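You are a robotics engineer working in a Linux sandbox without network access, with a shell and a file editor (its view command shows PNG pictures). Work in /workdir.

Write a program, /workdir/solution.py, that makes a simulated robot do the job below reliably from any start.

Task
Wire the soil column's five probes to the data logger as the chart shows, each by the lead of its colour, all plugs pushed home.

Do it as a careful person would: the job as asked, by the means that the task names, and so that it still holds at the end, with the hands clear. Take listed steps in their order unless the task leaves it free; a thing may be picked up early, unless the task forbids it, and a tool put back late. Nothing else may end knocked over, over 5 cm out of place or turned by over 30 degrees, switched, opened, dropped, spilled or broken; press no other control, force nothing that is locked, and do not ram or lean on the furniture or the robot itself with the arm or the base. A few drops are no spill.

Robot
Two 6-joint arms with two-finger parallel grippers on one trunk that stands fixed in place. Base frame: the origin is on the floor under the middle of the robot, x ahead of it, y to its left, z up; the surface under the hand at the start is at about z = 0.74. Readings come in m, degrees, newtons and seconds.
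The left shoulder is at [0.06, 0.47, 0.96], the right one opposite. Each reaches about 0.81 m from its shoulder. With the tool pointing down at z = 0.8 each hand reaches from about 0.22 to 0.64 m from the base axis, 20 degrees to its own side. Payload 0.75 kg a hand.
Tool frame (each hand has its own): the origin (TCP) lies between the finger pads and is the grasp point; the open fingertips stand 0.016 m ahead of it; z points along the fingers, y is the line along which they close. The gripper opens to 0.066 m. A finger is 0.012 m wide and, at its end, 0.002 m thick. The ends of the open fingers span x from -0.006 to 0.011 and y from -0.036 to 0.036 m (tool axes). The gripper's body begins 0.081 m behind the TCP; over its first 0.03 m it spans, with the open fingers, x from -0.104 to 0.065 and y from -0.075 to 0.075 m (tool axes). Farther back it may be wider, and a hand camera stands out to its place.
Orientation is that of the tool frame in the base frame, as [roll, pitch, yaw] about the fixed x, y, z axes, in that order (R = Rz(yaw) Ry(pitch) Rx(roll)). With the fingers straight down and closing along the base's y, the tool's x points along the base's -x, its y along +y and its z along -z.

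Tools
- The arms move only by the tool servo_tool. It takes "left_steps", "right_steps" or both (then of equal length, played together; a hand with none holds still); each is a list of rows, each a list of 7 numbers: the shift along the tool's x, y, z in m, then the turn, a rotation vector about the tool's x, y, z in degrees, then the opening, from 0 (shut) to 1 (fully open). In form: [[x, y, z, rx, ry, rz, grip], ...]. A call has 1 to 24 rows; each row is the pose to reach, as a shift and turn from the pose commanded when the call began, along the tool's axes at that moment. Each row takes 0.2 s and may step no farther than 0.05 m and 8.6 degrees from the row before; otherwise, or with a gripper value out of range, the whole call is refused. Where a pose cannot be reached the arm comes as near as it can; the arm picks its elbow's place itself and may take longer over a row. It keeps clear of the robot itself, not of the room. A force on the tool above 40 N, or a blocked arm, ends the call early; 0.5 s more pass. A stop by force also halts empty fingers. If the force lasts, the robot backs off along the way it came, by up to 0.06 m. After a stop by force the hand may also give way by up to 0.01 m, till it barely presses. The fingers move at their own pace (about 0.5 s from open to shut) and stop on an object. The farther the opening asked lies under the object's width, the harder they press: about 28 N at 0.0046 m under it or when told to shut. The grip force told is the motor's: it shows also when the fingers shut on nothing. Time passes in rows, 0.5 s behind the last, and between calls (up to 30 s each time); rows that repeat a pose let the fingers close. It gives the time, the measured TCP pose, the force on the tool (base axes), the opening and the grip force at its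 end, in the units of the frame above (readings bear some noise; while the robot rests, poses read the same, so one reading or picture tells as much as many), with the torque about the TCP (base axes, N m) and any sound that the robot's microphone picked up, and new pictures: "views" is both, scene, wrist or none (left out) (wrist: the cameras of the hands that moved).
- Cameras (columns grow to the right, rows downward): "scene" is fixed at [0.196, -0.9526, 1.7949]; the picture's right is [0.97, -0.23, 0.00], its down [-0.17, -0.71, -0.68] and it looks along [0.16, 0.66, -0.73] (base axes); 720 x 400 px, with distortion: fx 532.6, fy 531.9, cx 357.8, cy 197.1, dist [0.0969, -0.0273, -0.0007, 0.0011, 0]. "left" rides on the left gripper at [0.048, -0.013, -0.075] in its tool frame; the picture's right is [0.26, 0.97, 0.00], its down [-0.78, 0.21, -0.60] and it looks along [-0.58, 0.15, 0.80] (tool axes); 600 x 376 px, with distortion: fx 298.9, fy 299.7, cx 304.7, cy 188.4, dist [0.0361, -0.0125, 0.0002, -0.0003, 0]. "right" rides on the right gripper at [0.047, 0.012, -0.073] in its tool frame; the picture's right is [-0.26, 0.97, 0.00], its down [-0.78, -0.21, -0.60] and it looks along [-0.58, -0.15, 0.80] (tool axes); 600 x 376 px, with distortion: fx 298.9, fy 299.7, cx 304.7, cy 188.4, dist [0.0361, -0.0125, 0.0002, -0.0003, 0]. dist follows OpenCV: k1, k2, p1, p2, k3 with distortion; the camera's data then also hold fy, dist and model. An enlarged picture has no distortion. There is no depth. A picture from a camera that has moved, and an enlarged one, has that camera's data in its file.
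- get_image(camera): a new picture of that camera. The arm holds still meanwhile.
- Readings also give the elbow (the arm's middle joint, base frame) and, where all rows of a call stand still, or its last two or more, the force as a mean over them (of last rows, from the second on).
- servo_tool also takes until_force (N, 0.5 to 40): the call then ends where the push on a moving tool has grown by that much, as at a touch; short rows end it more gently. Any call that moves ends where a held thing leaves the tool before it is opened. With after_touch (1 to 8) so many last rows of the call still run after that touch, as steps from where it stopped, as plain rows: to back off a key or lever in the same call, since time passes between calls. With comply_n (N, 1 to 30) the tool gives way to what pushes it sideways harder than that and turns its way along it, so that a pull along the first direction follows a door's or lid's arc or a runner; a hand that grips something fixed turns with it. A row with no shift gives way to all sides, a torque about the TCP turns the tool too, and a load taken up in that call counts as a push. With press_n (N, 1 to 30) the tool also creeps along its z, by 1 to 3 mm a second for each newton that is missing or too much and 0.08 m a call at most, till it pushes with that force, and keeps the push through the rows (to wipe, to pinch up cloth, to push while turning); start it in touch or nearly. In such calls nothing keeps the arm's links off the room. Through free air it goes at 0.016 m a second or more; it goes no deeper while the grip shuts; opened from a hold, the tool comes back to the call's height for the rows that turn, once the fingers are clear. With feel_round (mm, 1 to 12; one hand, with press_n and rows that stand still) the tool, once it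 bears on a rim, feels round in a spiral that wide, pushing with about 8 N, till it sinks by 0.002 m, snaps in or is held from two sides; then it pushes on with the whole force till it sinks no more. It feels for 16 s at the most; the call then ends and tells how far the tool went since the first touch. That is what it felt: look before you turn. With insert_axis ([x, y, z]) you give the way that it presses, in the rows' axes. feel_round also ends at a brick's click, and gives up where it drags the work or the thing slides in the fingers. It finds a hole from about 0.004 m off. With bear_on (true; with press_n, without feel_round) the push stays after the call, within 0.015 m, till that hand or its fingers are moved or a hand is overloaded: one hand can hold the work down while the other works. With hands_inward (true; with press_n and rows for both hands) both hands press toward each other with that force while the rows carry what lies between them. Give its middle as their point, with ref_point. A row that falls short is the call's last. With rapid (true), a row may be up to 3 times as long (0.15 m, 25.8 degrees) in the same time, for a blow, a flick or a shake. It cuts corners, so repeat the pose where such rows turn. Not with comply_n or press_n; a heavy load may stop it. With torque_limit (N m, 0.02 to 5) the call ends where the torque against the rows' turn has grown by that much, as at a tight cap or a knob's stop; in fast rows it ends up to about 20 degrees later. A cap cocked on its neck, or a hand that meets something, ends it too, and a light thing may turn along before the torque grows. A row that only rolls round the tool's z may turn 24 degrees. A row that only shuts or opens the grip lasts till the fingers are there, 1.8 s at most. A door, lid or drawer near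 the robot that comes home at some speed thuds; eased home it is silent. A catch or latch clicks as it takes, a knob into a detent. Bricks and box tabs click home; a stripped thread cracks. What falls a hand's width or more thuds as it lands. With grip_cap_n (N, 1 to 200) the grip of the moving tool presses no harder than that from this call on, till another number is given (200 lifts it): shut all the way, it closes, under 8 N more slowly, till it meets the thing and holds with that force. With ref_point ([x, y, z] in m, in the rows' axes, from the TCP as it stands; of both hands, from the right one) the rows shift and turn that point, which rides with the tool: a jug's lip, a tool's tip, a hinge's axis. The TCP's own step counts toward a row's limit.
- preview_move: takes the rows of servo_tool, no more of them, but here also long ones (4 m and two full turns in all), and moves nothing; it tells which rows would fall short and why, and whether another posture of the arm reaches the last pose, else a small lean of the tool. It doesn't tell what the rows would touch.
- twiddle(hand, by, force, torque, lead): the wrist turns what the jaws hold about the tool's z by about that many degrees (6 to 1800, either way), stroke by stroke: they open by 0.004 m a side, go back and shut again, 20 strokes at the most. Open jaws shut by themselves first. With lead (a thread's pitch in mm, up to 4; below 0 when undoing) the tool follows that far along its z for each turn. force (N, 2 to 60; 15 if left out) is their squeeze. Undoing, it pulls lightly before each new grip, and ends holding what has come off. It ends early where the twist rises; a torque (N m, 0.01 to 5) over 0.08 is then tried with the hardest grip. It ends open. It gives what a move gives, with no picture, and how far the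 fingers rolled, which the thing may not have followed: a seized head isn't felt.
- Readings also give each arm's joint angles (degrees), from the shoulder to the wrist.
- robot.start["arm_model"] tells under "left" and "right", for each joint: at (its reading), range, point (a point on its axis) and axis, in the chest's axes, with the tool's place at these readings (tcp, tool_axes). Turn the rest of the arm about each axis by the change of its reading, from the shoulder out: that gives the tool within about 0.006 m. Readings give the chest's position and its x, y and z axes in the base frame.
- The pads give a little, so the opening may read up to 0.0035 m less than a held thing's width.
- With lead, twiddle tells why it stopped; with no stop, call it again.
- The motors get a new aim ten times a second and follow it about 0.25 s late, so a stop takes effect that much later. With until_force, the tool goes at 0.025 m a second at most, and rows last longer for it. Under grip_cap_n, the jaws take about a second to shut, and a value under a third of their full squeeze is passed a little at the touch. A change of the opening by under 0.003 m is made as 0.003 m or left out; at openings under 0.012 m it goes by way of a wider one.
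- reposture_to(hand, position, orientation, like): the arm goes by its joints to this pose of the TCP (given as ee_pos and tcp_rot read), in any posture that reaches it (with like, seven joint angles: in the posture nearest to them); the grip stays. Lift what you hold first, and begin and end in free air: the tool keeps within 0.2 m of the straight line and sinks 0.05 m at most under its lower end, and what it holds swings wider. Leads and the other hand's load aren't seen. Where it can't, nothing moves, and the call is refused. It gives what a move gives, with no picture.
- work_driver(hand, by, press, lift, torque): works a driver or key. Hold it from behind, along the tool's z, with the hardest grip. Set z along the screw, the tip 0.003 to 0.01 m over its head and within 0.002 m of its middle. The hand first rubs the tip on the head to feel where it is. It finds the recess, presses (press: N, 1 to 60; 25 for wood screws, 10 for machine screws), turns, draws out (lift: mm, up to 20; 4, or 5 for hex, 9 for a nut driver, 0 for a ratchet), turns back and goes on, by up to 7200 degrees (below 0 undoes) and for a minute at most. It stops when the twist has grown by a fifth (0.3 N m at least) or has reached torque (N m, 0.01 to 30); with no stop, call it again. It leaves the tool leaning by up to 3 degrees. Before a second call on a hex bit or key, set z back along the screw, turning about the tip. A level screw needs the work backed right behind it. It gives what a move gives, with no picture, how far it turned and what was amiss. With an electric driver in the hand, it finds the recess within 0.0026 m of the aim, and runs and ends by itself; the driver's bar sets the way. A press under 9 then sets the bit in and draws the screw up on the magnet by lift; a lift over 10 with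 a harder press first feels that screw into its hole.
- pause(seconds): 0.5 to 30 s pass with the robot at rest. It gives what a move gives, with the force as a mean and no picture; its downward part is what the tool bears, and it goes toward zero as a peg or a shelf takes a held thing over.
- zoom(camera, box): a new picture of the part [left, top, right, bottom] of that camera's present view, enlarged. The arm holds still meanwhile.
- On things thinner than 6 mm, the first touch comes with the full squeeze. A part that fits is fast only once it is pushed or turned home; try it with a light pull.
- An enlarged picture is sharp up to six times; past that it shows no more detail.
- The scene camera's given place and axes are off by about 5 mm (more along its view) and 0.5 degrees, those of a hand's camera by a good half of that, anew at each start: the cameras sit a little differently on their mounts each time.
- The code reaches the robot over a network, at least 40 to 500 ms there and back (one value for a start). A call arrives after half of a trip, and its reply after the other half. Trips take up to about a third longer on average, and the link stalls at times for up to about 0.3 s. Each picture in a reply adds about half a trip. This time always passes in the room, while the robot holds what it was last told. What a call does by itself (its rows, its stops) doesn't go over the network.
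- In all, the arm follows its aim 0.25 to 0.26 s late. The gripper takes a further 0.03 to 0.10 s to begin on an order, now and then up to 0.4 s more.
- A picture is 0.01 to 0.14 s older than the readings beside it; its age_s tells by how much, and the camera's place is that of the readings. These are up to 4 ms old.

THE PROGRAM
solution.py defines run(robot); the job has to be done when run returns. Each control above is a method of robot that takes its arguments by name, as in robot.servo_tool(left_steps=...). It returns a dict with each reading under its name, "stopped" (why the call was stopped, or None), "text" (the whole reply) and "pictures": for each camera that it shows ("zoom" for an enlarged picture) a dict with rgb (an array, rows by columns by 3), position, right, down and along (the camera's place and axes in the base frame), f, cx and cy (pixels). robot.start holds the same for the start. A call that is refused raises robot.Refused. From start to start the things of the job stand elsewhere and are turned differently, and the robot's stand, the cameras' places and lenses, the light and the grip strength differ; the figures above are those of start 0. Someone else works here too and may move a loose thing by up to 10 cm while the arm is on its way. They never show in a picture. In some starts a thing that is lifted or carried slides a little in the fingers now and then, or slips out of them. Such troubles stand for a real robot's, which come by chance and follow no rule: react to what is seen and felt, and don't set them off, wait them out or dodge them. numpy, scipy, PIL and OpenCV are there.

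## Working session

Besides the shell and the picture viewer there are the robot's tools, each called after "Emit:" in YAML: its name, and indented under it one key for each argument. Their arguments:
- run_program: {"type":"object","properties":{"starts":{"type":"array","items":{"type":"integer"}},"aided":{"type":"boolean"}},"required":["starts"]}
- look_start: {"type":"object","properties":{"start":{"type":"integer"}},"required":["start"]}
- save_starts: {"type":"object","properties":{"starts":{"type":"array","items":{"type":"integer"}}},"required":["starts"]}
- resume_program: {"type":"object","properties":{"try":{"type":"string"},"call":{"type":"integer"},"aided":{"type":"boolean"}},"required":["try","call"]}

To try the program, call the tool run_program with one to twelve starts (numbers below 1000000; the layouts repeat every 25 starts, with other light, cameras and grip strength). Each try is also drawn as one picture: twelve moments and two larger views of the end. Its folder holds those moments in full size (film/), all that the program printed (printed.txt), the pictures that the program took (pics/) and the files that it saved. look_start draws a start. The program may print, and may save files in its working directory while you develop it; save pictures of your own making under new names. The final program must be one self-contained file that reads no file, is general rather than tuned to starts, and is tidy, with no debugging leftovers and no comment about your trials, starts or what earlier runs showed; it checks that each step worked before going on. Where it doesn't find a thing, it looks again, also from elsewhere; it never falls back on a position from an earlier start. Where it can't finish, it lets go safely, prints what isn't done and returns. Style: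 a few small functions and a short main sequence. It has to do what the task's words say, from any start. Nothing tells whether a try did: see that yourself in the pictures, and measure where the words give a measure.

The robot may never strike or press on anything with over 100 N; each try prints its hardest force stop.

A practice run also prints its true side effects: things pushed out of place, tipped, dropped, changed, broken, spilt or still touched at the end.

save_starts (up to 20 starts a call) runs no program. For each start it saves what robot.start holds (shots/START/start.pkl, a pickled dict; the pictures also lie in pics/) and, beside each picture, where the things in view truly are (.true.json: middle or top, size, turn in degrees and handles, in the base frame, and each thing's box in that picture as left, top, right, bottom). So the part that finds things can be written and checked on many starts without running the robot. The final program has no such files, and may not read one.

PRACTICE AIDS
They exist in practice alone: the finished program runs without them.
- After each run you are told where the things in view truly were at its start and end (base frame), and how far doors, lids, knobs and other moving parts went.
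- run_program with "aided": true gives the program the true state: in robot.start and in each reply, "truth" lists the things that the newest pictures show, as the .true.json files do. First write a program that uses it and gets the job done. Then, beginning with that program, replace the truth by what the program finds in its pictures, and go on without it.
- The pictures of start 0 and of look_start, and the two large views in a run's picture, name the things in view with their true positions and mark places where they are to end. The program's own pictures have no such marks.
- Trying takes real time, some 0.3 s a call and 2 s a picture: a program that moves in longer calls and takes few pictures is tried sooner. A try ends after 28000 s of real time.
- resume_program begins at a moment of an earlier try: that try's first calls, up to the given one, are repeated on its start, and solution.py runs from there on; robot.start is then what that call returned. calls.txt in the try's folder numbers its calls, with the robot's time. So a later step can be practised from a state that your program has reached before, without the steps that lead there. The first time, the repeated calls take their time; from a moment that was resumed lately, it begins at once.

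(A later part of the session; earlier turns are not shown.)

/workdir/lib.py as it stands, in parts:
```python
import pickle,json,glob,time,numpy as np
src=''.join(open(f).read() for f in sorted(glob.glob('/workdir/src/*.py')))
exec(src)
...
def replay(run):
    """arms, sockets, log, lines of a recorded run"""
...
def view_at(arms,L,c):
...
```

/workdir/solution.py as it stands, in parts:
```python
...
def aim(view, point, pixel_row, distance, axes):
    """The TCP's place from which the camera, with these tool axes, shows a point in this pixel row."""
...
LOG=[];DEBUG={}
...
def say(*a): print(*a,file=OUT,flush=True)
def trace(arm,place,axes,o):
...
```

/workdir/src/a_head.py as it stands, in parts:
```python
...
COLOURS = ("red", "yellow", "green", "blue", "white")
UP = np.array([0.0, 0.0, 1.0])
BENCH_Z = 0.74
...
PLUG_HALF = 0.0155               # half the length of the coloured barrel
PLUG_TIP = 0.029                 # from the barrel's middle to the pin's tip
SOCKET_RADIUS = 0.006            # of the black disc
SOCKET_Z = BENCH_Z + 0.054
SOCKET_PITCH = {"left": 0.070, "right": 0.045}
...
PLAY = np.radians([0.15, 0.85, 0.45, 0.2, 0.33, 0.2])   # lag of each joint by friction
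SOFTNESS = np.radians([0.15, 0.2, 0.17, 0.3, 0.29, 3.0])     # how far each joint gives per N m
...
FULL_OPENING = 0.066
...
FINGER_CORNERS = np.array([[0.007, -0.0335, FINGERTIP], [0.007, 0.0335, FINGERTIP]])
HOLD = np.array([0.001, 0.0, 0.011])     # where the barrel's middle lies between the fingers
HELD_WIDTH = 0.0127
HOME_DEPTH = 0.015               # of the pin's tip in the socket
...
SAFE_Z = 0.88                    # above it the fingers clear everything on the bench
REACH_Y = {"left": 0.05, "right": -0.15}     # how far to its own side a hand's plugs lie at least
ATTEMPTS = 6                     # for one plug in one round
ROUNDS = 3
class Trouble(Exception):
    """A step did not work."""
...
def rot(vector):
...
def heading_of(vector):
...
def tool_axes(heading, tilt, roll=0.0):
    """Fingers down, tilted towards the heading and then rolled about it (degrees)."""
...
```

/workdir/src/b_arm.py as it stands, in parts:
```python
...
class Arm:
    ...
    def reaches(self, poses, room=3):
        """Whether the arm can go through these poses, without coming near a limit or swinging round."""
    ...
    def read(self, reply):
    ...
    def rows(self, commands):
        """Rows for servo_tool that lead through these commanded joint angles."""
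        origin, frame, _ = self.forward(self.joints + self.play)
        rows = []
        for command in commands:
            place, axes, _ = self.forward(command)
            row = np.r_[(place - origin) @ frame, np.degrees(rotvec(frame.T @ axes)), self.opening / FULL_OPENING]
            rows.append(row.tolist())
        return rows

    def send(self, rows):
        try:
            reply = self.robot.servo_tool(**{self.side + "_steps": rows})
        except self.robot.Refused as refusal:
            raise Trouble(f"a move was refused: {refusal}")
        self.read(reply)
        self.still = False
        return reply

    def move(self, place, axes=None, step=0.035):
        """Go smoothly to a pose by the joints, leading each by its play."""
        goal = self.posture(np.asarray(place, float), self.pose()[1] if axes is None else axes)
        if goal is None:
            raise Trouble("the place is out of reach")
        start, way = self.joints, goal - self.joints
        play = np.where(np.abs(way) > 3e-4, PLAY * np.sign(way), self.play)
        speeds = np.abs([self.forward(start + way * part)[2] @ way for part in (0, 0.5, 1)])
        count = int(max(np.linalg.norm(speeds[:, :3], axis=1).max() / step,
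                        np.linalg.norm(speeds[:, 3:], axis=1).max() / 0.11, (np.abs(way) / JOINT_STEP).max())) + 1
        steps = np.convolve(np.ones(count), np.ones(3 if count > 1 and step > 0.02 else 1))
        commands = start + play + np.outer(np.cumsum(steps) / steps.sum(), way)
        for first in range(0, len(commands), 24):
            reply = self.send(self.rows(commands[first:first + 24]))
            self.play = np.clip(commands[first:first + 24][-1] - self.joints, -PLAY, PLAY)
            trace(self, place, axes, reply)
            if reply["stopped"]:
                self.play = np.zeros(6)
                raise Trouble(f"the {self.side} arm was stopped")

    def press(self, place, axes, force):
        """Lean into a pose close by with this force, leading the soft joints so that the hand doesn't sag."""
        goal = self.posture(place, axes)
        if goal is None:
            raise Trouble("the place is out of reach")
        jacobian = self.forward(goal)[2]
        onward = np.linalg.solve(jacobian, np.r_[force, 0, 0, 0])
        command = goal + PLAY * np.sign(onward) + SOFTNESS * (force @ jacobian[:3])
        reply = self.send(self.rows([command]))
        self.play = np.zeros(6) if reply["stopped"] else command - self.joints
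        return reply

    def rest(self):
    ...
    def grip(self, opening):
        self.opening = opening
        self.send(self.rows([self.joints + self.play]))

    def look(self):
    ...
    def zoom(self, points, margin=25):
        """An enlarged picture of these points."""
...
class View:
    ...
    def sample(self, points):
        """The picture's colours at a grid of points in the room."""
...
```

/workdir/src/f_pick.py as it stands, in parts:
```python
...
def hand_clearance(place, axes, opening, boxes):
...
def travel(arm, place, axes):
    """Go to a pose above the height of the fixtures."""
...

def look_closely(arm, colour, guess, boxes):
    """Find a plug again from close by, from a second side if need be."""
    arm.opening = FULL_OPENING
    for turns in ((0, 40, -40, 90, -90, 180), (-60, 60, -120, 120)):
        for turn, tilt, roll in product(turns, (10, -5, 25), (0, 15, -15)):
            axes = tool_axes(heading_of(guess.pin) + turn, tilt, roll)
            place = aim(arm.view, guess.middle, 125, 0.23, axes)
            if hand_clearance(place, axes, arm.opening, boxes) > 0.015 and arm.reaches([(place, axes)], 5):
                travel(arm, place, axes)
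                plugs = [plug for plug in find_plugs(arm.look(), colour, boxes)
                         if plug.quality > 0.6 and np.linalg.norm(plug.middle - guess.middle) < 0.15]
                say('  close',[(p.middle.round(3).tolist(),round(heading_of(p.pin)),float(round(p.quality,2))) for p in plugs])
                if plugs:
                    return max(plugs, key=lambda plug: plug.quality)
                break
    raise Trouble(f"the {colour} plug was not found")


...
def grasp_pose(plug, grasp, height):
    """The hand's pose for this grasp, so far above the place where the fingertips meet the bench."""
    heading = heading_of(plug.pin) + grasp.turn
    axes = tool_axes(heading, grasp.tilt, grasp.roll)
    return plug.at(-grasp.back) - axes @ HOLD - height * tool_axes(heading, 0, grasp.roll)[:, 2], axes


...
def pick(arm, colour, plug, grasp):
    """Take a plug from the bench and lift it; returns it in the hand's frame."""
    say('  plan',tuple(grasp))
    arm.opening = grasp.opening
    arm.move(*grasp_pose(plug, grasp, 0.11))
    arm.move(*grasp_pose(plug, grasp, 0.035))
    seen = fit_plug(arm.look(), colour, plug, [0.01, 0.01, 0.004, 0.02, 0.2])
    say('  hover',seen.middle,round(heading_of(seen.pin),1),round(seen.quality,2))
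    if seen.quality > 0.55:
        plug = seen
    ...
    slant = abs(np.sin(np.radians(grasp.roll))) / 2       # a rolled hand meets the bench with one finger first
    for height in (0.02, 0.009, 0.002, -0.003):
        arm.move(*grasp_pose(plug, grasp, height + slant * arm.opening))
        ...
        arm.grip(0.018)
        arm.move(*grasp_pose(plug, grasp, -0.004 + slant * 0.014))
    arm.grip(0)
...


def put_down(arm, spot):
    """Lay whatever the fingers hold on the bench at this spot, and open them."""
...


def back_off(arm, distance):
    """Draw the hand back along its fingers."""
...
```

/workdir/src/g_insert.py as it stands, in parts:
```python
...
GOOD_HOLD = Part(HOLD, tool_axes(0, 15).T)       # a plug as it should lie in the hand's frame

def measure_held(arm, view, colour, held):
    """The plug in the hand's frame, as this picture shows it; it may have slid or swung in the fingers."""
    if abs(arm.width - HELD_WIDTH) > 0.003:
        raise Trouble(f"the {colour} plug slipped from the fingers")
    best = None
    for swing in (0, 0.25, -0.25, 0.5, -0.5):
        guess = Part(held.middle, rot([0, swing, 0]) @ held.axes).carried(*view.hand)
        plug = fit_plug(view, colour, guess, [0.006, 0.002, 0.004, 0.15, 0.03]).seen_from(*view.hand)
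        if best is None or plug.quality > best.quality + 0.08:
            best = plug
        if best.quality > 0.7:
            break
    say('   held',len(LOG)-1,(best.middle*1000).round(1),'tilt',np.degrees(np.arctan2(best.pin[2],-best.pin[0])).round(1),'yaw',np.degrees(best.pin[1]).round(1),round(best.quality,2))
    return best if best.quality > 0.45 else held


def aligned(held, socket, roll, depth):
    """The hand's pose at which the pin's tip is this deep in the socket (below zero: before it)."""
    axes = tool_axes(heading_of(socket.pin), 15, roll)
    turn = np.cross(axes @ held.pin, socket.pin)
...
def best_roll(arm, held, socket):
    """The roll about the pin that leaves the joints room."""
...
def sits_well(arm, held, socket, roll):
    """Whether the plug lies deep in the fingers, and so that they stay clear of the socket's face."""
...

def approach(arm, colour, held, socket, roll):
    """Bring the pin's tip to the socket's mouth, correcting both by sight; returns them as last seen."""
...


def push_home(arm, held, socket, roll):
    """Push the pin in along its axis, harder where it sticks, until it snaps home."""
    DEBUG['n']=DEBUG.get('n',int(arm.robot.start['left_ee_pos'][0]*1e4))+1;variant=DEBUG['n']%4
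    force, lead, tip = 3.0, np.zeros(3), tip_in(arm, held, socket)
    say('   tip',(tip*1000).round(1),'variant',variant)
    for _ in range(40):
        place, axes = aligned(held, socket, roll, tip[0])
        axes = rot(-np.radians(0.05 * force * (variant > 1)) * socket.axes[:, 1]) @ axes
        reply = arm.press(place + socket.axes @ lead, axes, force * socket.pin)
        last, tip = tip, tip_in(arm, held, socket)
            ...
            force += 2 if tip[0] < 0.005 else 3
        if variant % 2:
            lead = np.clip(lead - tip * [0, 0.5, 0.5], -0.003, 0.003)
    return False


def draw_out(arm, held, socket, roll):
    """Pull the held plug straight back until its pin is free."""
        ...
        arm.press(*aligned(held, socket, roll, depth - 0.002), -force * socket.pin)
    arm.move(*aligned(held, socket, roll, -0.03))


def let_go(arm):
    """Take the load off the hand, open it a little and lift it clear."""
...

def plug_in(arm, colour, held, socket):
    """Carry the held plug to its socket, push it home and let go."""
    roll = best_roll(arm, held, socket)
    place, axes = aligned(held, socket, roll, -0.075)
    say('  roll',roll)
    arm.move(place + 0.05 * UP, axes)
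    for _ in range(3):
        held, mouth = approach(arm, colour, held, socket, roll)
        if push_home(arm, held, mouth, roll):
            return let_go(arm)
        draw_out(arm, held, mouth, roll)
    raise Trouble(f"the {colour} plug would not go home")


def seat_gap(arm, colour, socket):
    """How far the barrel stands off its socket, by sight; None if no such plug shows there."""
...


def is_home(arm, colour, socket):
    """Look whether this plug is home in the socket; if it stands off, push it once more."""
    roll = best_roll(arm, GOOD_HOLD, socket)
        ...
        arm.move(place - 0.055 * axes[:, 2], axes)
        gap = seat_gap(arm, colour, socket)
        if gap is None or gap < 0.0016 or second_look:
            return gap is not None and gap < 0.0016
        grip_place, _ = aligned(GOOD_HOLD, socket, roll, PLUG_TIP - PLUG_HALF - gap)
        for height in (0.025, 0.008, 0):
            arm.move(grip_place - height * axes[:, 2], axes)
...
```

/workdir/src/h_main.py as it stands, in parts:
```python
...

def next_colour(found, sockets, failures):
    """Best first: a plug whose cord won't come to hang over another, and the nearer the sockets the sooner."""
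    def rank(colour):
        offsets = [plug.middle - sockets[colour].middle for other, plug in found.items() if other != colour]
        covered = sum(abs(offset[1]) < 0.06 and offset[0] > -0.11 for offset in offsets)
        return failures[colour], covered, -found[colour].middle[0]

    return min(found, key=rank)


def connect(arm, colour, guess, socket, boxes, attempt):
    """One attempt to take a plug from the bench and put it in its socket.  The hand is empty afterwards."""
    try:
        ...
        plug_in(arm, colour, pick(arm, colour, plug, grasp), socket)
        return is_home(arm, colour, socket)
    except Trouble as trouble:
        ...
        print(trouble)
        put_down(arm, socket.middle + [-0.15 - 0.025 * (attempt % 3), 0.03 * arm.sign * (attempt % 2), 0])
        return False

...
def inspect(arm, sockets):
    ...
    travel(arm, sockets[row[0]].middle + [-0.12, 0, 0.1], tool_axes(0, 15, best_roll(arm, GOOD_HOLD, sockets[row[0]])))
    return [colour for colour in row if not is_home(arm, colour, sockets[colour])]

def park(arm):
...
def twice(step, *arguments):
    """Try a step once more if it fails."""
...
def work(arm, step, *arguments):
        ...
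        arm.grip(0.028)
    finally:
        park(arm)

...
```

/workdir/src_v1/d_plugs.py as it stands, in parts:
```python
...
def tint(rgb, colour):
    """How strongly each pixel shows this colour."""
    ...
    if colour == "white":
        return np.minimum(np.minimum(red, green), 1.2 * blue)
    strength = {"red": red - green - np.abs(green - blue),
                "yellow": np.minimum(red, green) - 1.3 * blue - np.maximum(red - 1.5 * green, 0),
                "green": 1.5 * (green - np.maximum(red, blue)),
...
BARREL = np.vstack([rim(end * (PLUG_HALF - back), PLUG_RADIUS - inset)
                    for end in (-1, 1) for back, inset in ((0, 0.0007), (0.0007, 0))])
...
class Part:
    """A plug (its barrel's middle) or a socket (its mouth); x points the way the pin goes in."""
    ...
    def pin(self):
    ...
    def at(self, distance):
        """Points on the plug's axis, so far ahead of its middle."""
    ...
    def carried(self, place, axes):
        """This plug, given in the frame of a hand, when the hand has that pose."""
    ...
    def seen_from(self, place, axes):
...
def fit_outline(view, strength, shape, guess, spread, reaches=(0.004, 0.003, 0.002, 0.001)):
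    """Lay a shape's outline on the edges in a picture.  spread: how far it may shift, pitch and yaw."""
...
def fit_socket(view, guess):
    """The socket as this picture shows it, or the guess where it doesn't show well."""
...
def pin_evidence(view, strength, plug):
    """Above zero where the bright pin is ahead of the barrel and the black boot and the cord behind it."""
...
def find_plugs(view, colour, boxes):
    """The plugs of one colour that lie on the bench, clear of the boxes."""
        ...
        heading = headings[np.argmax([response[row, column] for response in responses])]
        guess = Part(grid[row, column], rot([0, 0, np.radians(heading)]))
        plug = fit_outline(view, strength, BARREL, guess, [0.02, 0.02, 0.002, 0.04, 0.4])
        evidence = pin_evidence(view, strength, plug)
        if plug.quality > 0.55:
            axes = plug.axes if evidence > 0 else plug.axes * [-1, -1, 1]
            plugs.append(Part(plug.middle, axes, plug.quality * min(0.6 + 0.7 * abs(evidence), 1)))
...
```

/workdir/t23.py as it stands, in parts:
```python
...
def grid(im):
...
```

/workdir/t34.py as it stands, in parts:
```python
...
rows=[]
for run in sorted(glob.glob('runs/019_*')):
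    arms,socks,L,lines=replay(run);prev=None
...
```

```bash
cd /workdir && cat > edit.py <<'E'
def sub(path, old, new, count=1):
    path='/workdir/src/'+path
    s=open(path).read()
    assert old in s, (path, old)
    open(path,'w').write(s.replace(old,new,count))
def subf(path, name, new):
    """replace a top-level function"""
    import re
    path='/workdir/src/'+path
    s=open(path).read()
    m=re.search(r'^def '+name+r'\(.*?(?=^\S)|^def '+name+r'\(.*\Z',s,re.S|re.M)
    a=s.index('def '+name+'(');m=re.search(r'\n\n\n|\Z',s[a:])
    open(path,'w').write(s[:a]+new.strip('\n')+s[a+m.start():])
E
python3 - <<'E'
import sys;sys.path.insert(0,'/workdir')
from edit import *
sub('a_head.py','HOLD = np.array([0.001, 0.0, 0.011])     #','HOLD = np.array([-0.0015, 0.0, 0.012])   #')
sub('a_head.py','PLUG_TIP = 0.029                 # from the barrel\'s middle to the pin\'s tip\n','PLUG_TIP = 0.029                 # from the barrel\'s middle to the pin\'s tip\nBOOT_LENGTH, BOOT_RADIUS = 0.012, 0.0044     # the black sleeve between barrel and cord\n')
# arm
sub('b_arm.py','''            rows.append(row.tolist())
        return rows
''','''            rows.append(row)
        if np.linalg.norm(rows[0][:3]) > 0.04 or np.linalg.norm(rows[0][3:6]) > 7:
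            rows.insert(0, np.r_[rows[0][:6] / 2, rows[0][6]])
        return np.array(rows).tolist()
''')
sub('b_arm.py','''    def send(self, rows):
        try:
            reply = self.robot.servo_tool(**{self.side + "_steps": rows})
        except self.robot.Refused as refusal:
            raise Trouble(f"a move was refused: {refusal}")
        self.read(reply)
        self.still = False
        return reply
''','''    def send(self, commands):
        try:
            reply = self.robot.servo_tool(**{self.side + "_steps": self.rows(commands)})
        except self.robot.Refused as refusal:
            raise Trouble(f"a move was refused: {refusal}")
        self.read(reply)
        self.play = np.zeros(6) if reply["stopped"] else commands[-1] - self.joints
        self.still = False
        return reply
''')
sub('b_arm.py','''        for first in range(0, len(commands), 24):
            reply = self.send(self.rows(commands[first:first + 24]))
            self.play = np.clip(commands[first:first + 24][-1] - self.joints, -PLAY, PLAY)
            trace(self, place, axes, reply)
            if reply["stopped"]:
                self.play = np.zeros(6)
                raise''','''        for first in range(0, len(commands), 23):
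            reply = self.send(commands[first:first + 23])
            self.play = np.clip(self.play, -PLAY, PLAY)
            trace(self, place, axes, reply)
            if reply["stopped"]:
                raise''')
sub('b_arm.py','''        command = goal + PLAY * np.sign(onward) + SOFTNESS * (force @ jacobian[:3])
        reply = self.send(self.rows([command]))
        self.play = np.zeros(6) if reply["stopped"] else command - self.joints
        return reply
''','''        return self.send([goal + PLAY * np.sign(onward) + SOFTNESS * (force @ jacobian[:3])])
''')
sub('b_arm.py','''        self.send(self.rows([self.joints + self.play]))
''','''        if self.send([self.joints + self.play])["stopped"]:      # a stop halts the fingers, too
            self.send([self.joints])
''')
# plugs
sub('d_plugs.py','''        return np.minimum(np.minimum(red, green), 1.2 * blue)
    strength = {"red": red - green - np.abs(green - blue),
                "yellow": np.minimum(red, green) - 1.3 * blue''','''        return np.maximum(np.min([red, green, 1.2 * blue, 3.2 * blue - 1.5 * np.minimum(red, green)], axis=0), 0)
    strength = {"red": red - green - np.abs(green - blue),
                "yellow": np.minimum(red, green) - 1.2 * blue''')
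subf('d_plugs.py','fit_plug','''
def fit_plug(view, colour, guess, *limits):
    return fit_outline(view, cv2.GaussianBlur(tint(view.rgb, colour), (0, 0), 0.7), BARREL, guess, *limits)


def fit_lying(view, colour, guess):
    """A plug on the bench: lying flat unless it clearly rests on a cord."""
    plug = fit_plug(view, colour, guess, [0.02, 0.02, 0.003, 0.03, 0.4])
    if plug.quality > 0.75:
        return plug
    propped = fit_plug(view, colour, guess, [0.02, 0.02, 0.006, 0.2, 0.4])
    return propped if propped.quality > plug.quality + 0.12 else plug
''')
sub('d_plugs.py','''        guess = Part(grid[row, column], rot([0, 0, np.radians(heading)]))
        plug = fit_outline(view, strength, BARREL, guess, [0.02, 0.02, 0.002, 0.04, 0.4])
        evidence = pin_evidence(view, strength, plug)
        if plug.quality > 0.55:
''','''        plug = fit_lying(view, colour, Part(grid[row, column], rot([0, 0, np.radians(heading)])))
        evidence = pin_evidence(view, strength, plug)
        if plug.quality > 0.5:
''')
# pick
subf('f_pick.py','look_closely','''
def look_closely(arm, colour, guess, boxes, attempt):
    """Find a plug again from close by, from a second side if need be."""
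    arm.opening = FULL_OPENING
    for side in (0, -60) if attempt % 2 == 0 else (35, -30):
        for turn, tilt, roll in product((0, 40, -40, 90, -90, 180), (10, -5, 25), (0, 15, -15)):
            axes = tool_axes(heading_of(guess.pin) + (side + turn) * arm.sign, tilt, roll)
            place = aim(arm.view, guess.middle, 125, 0.23, axes)
            if hand_clearance(place, axes, arm.opening, boxes) > 0.015 and arm.reaches([(place, axes)], 5):
                travel(arm, place, axes)
                plugs = [plug for plug in find_plugs(arm.look(), colour, boxes)
                         if plug.quality > 0.7 - 0.04 * attempt and np.linalg.norm(plug.middle - guess.middle) < 0.15]
                say('  close',len(LOG)-1,[(p.middle.round(3).tolist(),round(heading_of(p.pin)),float(round(p.pin[2],2)),float(round(p.quality,2))) for p in plugs])
                if plugs:
                    return max(plugs, key=lambda plug: plug.quality)
                break
    raise Trouble(f"the {colour} plug was not found")
''')
sub('f_pick.py','''    heading = heading_of(plug.pin) + grasp.turn
    axes = tool_axes(heading, grasp.tilt, grasp.roll)
''','''    heading = heading_of(plug.pin) + grasp.turn
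    axes = tool_axes(heading, grasp.tilt + np.degrees(plug.pin[2]) * np.cos(np.radians(grasp.turn)), grasp.roll)
''')
sub('f_pick.py','''    seen = fit_plug(arm.look(), colour, plug, [0.01, 0.01, 0.004, 0.02, 0.2])
    say('  hover',seen.middle,round(heading_of(seen.pin),1),round(seen.quality,2))
    if seen.quality > 0.55:''','''    seen = fit_lying(arm.look(), colour, plug)
    say('  hover',len(LOG)-1,seen.middle,seen.pin[2].round(2),round(heading_of(seen.pin),1),round(seen.quality,2))
    if seen.quality > 0.5:''')
sub('f_pick.py','''    for height in (0.02, 0.009, 0.002, -0.003):''','''    for height in (0.02, 0.009, 0.003, 0.0005):''')
sub('f_pick.py','''-0.004 + slant * 0.014))''','''slant * 0.015))''')
subf('f_pick.py','put_down','''
def over_bench(arm, spot, headings, heights):
    """Poses at these heights over a spot on the bench, for the first of the headings that the arm reaches."""
    for heading in headings:
        poses = [(np.array([*spot[:2], BENCH_Z + height]), tool_axes(heading * arm.sign, 15)) for height in heights]
        if arm.reaches(poses):
            return poses
    return []


def put_down(arm, spot):
    """Lay whatever the fingers hold on the bench at this spot, and open them."""
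    if arm.opening == 0 and arm.width > 0.001:
        for pose in over_bench(arm, spot, (80, 60, 100, 40, 0, -40), (0.11, 0.045, 0.03, 0.024, 0.0205)):
            arm.move(*pose)
    arm.grip(0.028)
    if arm.pose()[0][2] < SAFE_Z - 0.03:
        back_off(arm, 0.06)
''')
# insert
subf('g_insert.py','measure_held','''
def measure_held(arm, view, colour, held):
    """The plug in the hand's frame; once measured, it counts as slid only where the picture clearly shows so."""
    if abs(arm.width - HELD_WIDTH) > 0.003:
        raise Trouble(f"the {colour} plug slipped from the fingers")
    best = held
    mark = fit_plug(view, colour, held.carried(*view.hand), [0.0004] * 3 + [0.006] * 2, [0.001]).quality if held.quality else 0
    kept=mark  # DEBUG
    for swing in (0, 0.25, -0.25, 0.5, -0.5):
        guess = Part(held.middle, rot([0, swing, 0]) @ held.axes).carried(*view.hand)
        plug = fit_plug(view, colour, guess, [0.006, 0.002, 0.004, 0.15, 0.03]).seen_from(*view.hand)
        between_fingers = abs(plug.middle[1]) < 0.002 and plug.middle[2] < 0.023
        if between_fingers and plug.quality > np.clip(mark + 0.08, 0.4, 0.68):
            best, mark = plug, plug.quality
        if mark > 0.68:
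            break
    say('   held',len(LOG)-1,(best.middle*1000).round(1),'tilt',np.degrees(np.arctan2(best.pin[2],-best.pin[0])).round(1),'yaw',np.degrees(best.pin[1]).round(1),round(best.quality,2),'KEPT %.2f'%kept if best is held else '')
    return best
''')
subf('g_insert.py','approach','''
def look_at_held(arm, colour, held, socket):
    """Measure the held plug over the plain bench; returns it and the roll with which it goes into the socket."""
    for pose in over_bench(arm, socket.at(-0.135) + [0, 0.03 * arm.sign, 0], (55, 40, 70, 25, 0), [0.105]):
        arm.move(*pose)
    view = arm.zoom(held.carried(*arm.pose()).at(np.array([-PLUG_HALF, PLUG_TIP])))
    held = measure_held(arm, view, colour, Part(held.middle, held.axes))
    return held, best_roll(arm, held, socket)


def approach(arm, colour, held, socket, roll):
    """Bring the pin's tip to the socket's mouth, correcting both by sight; returns them as last seen."""
    for depth, height in ((-0.07, 0.025), (-0.035, 0), (-0.018, 0), (-0.01, 0), (-0.005, 0), (-0.002, 0)):
        if not sits_well(arm, held, socket, roll):
            raise Trouble(f"the {colour} plug sits badly in the fingers")
        place, axes = aligned(held, socket, roll, depth)
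        arm.move(place + height * UP, axes)
        if -0.04 < depth < -0.015:
            view = arm.zoom(np.vstack([held.carried(*arm.pose()).at(-PLUG_HALF), socket.middle]))
            held, socket = measure_held(arm, view, colour, held), fit_socket(view, socket)
    return held, socket
''')
sub('g_insert.py','''    DEBUG['n']=DEBUG.get('n',int(arm.robot.start['left_ee_pos'][0]*1e4))+1;variant=DEBUG['n']%4
''','')
sub('g_insert.py',",'variant',variant)",")")
sub('g_insert.py','''        axes = rot(-np.radians(0.05 * force * (variant > 1)) * socket.axes[:, 1]) @ axes
''','')
sub('g_insert.py','''        if variant % 2:
            lead = np.clip(lead - tip * [0, 0.5, 0.5], -0.003, 0.003)
''','''        lead = np.clip(lead - tip * [0, 0.5, 0.5], -0.003, 0.003)     # steer against the pin's leaning
''')
subf('g_insert.py','plug_in','''
def plug_in(arm, colour, held, socket):
    """Carry the held plug to its socket, push it home and let go."""
    for _ in range(3):
        held, roll = look_at_held(arm, colour, held, socket)
        say('  roll',roll)
        held, mouth = approach(arm, colour, held, socket, roll)
        if push_home(arm, held, mouth, roll):
            return let_go(arm)
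        draw_out(arm, held, mouth, roll)
    raise Trouble(f"the {colour} plug would not go home")
''')
sub('g_insert.py','''    arm.move(*aligned(held, socket, roll, -0.03))
''','''    arm.move(*aligned(held, socket, roll, -0.04))
''')
subf('g_insert.py','seat_gap','''
def seat_gap(view, socket):
    """How far a plug stands off this socket, told by its black boot between barrel and cord; None if there is none."""
    behind = np.arange(-0.01, BOOT_LENGTH + 0.0065, 0.0005)         # the barrel's back
    barrel, boot, cord = behind < 0, (behind >= 0) & (behind < BOOT_LENGTH - 0.0025), behind > BOOT_LENGTH + 0.0015
    gaps = np.arange(-0.003, 0.013, 0.00025)
    line = socket.at(-2 * PLUG_HALF - behind - gaps[:, None]) + BOOT_RADIUS * UP
    value = np.array([view.sample(line + side * socket.axes[:, 1]).max(2) for side in np.linspace(-0.002, 0.002, 5)])
    dark = value[..., boot].mean(2) + 10
    ratios = np.array([value[..., barrel].mean(2), value[..., cord].mean(2)]) / dark
    side, best = np.unravel_index(ratios.prod(0).argmax(), dark.shape)
    say('   seat',len(LOG)-1,round(gaps[best]*1000,1),ratios[:, side, best].round(2))
    return gaps[best] if ratios[:, side, best].min() > 1.3 else None
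''')
sub('g_insert.py','''def is_home(arm, colour, socket):
    """Look whether this plug is home in the socket;''','''def is_home(arm, socket):
    """Look whether a plug is home in this socket;''')
sub('g_insert.py','''        gap = seat_gap(arm, colour, socket)
        if gap is None or gap < 0.0016 or second_look:
            return gap is not None and gap < 0.0016
        grip_place, _ = aligned(GOOD_HOLD, socket, roll, PLUG_TIP - PLUG_HALF - gap)
''','''        gap = seat_gap(arm.zoom(socket.at(np.array([-0.05, 0.0]))), socket)
        if gap is None or gap < HOME_GAP or second_look:
            return gap is not None and gap < HOME_GAP
        grip_place, _ = aligned(GOOD_HOLD, socket, roll, HOME_DEPTH - gap)
''')
sub('a_head.py','DROOP =','HOME_GAP = 0.0022                # a plug that seems to stand off by more is not home\nDROOP =')
# main
subf('h_main.py','next_colour','''
def next_colour(found, sockets, failures):
    """First a plug whose cord won't come to hang over another; then one that a cord might sweep off the
    bench's near edge; then those nearest to the sockets."""
    def rank(colour):
        offsets = [plug.middle - sockets[colour].middle for other, plug in found.items() if other != colour]
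        covered = sum(abs(offset[1]) < 0.06 and offset[0] > -0.11 for offset in offsets)
        distance = sockets[colour].middle[0] - found[colour].middle[0]
        return failures[colour], covered, -distance if distance > NEAR_EDGE else distance

    return min(found, key=rank)
''')
sub('a_head.py','ATTEMPTS =','NEAR_EDGE = 0.26                 # a plug this far before the sockets is near the bench\'s edge\nATTEMPTS =')
sub('h_main.py','look_closely(arm, colour, guess, boxes)','look_closely(arm, colour, guess, boxes, attempt)')
sub('h_main.py','return is_home(arm, colour, socket)','return is_home(arm, socket)')
sub('h_main.py','if not is_home(arm, colour, sockets[colour])','if not is_home(arm, sockets[colour])')
sub('h_main.py','''        put_down(arm, socket.middle + [-0.15 - 0.025 * (attempt % 3), 0.03 * arm.sign * (attempt % 2), 0])
''','''        x = np.clip(guess.middle[0] - socket.middle[0], -0.19, -0.11) + socket.middle[0] - 0.025 * (attempt % 3)
        put_down(arm, [x, guess.middle[1]])
''')
sub('h_main.py','''    finally:
        park(arm)''','''    finally:
        twice(park, arm)''')
E
cat src/*.py > solution.py; cat > t32.py <<'E'
import lib
from lib import *
out=[]
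lib.say=lambda *a: out.append(a)
res=[]
for run in sorted(glob.glob('runs/019_*')):
    arms,socks,L,lines=replay(run)
    for l in lines:
        w=l.split()
        if w and w[0]=='seat':
            c=int(w[1]);v=view_at(arms,L,c);side=v.arm.side
            seat_gap(v,socks[side][w[2]]);res.append((side,w[2],out[-1][2],out[-1][3].min(),run[9:],c))
for side in ('left','right'):
    for col in COLOURS:
        a=np.array([o[2:4] for o in res if o[:2]==(side,col) and o[3]>1.3])
        print(side,col,len(a),np.percentile(a[:,0],[0,50,100]).round(1),np.percentile(a[:,1],[0,50]).round(2))
print([(o[0],o[1],float(o[2]),round(float(o[3]),2),o[4],o[5]) for o in res if o[3]<=1.5])
E
python3 t32.py
```

```text
left red 18 [-0.7  0.   2.3] [2.23 2.66]
left yellow 19 [-0.7  0.   1. ] [2.3  2.93]
left green 18 [-1.  -0.2  1.3] [2.08 2.22]
left blue 16 [-0.7  0.2  0.8] [1.74 2.53]
left white 18 [-0.5  0.   1.8] [1.32 2.96]
right red 18 [-0.5  0.   0.8] [2.44 2.99]
right yellow 18 [-0.5 -0.1  1. ] [1.65 2.87]
right green 14 [-0.7 -0.5  0. ] [2.15 2.25]
right blue 18 [-0.7 -0.2  1.3] [2.46 2.72]
right white 18 [-0.5  0.   1.5] [3.   3.48]
[('left', 'white', 0.0, 1.32, 'start11', 358), ('left', 'blue', 0.0, 1.2, 'start11', 964), ('right', 'green', 2.0, 1.11, 'start3', 1496), ('right', 'green', 1.0, 1.1, 'start3', 1912), ('right', 'green', 2.0, 1.08, 'start3', 2344)]
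```

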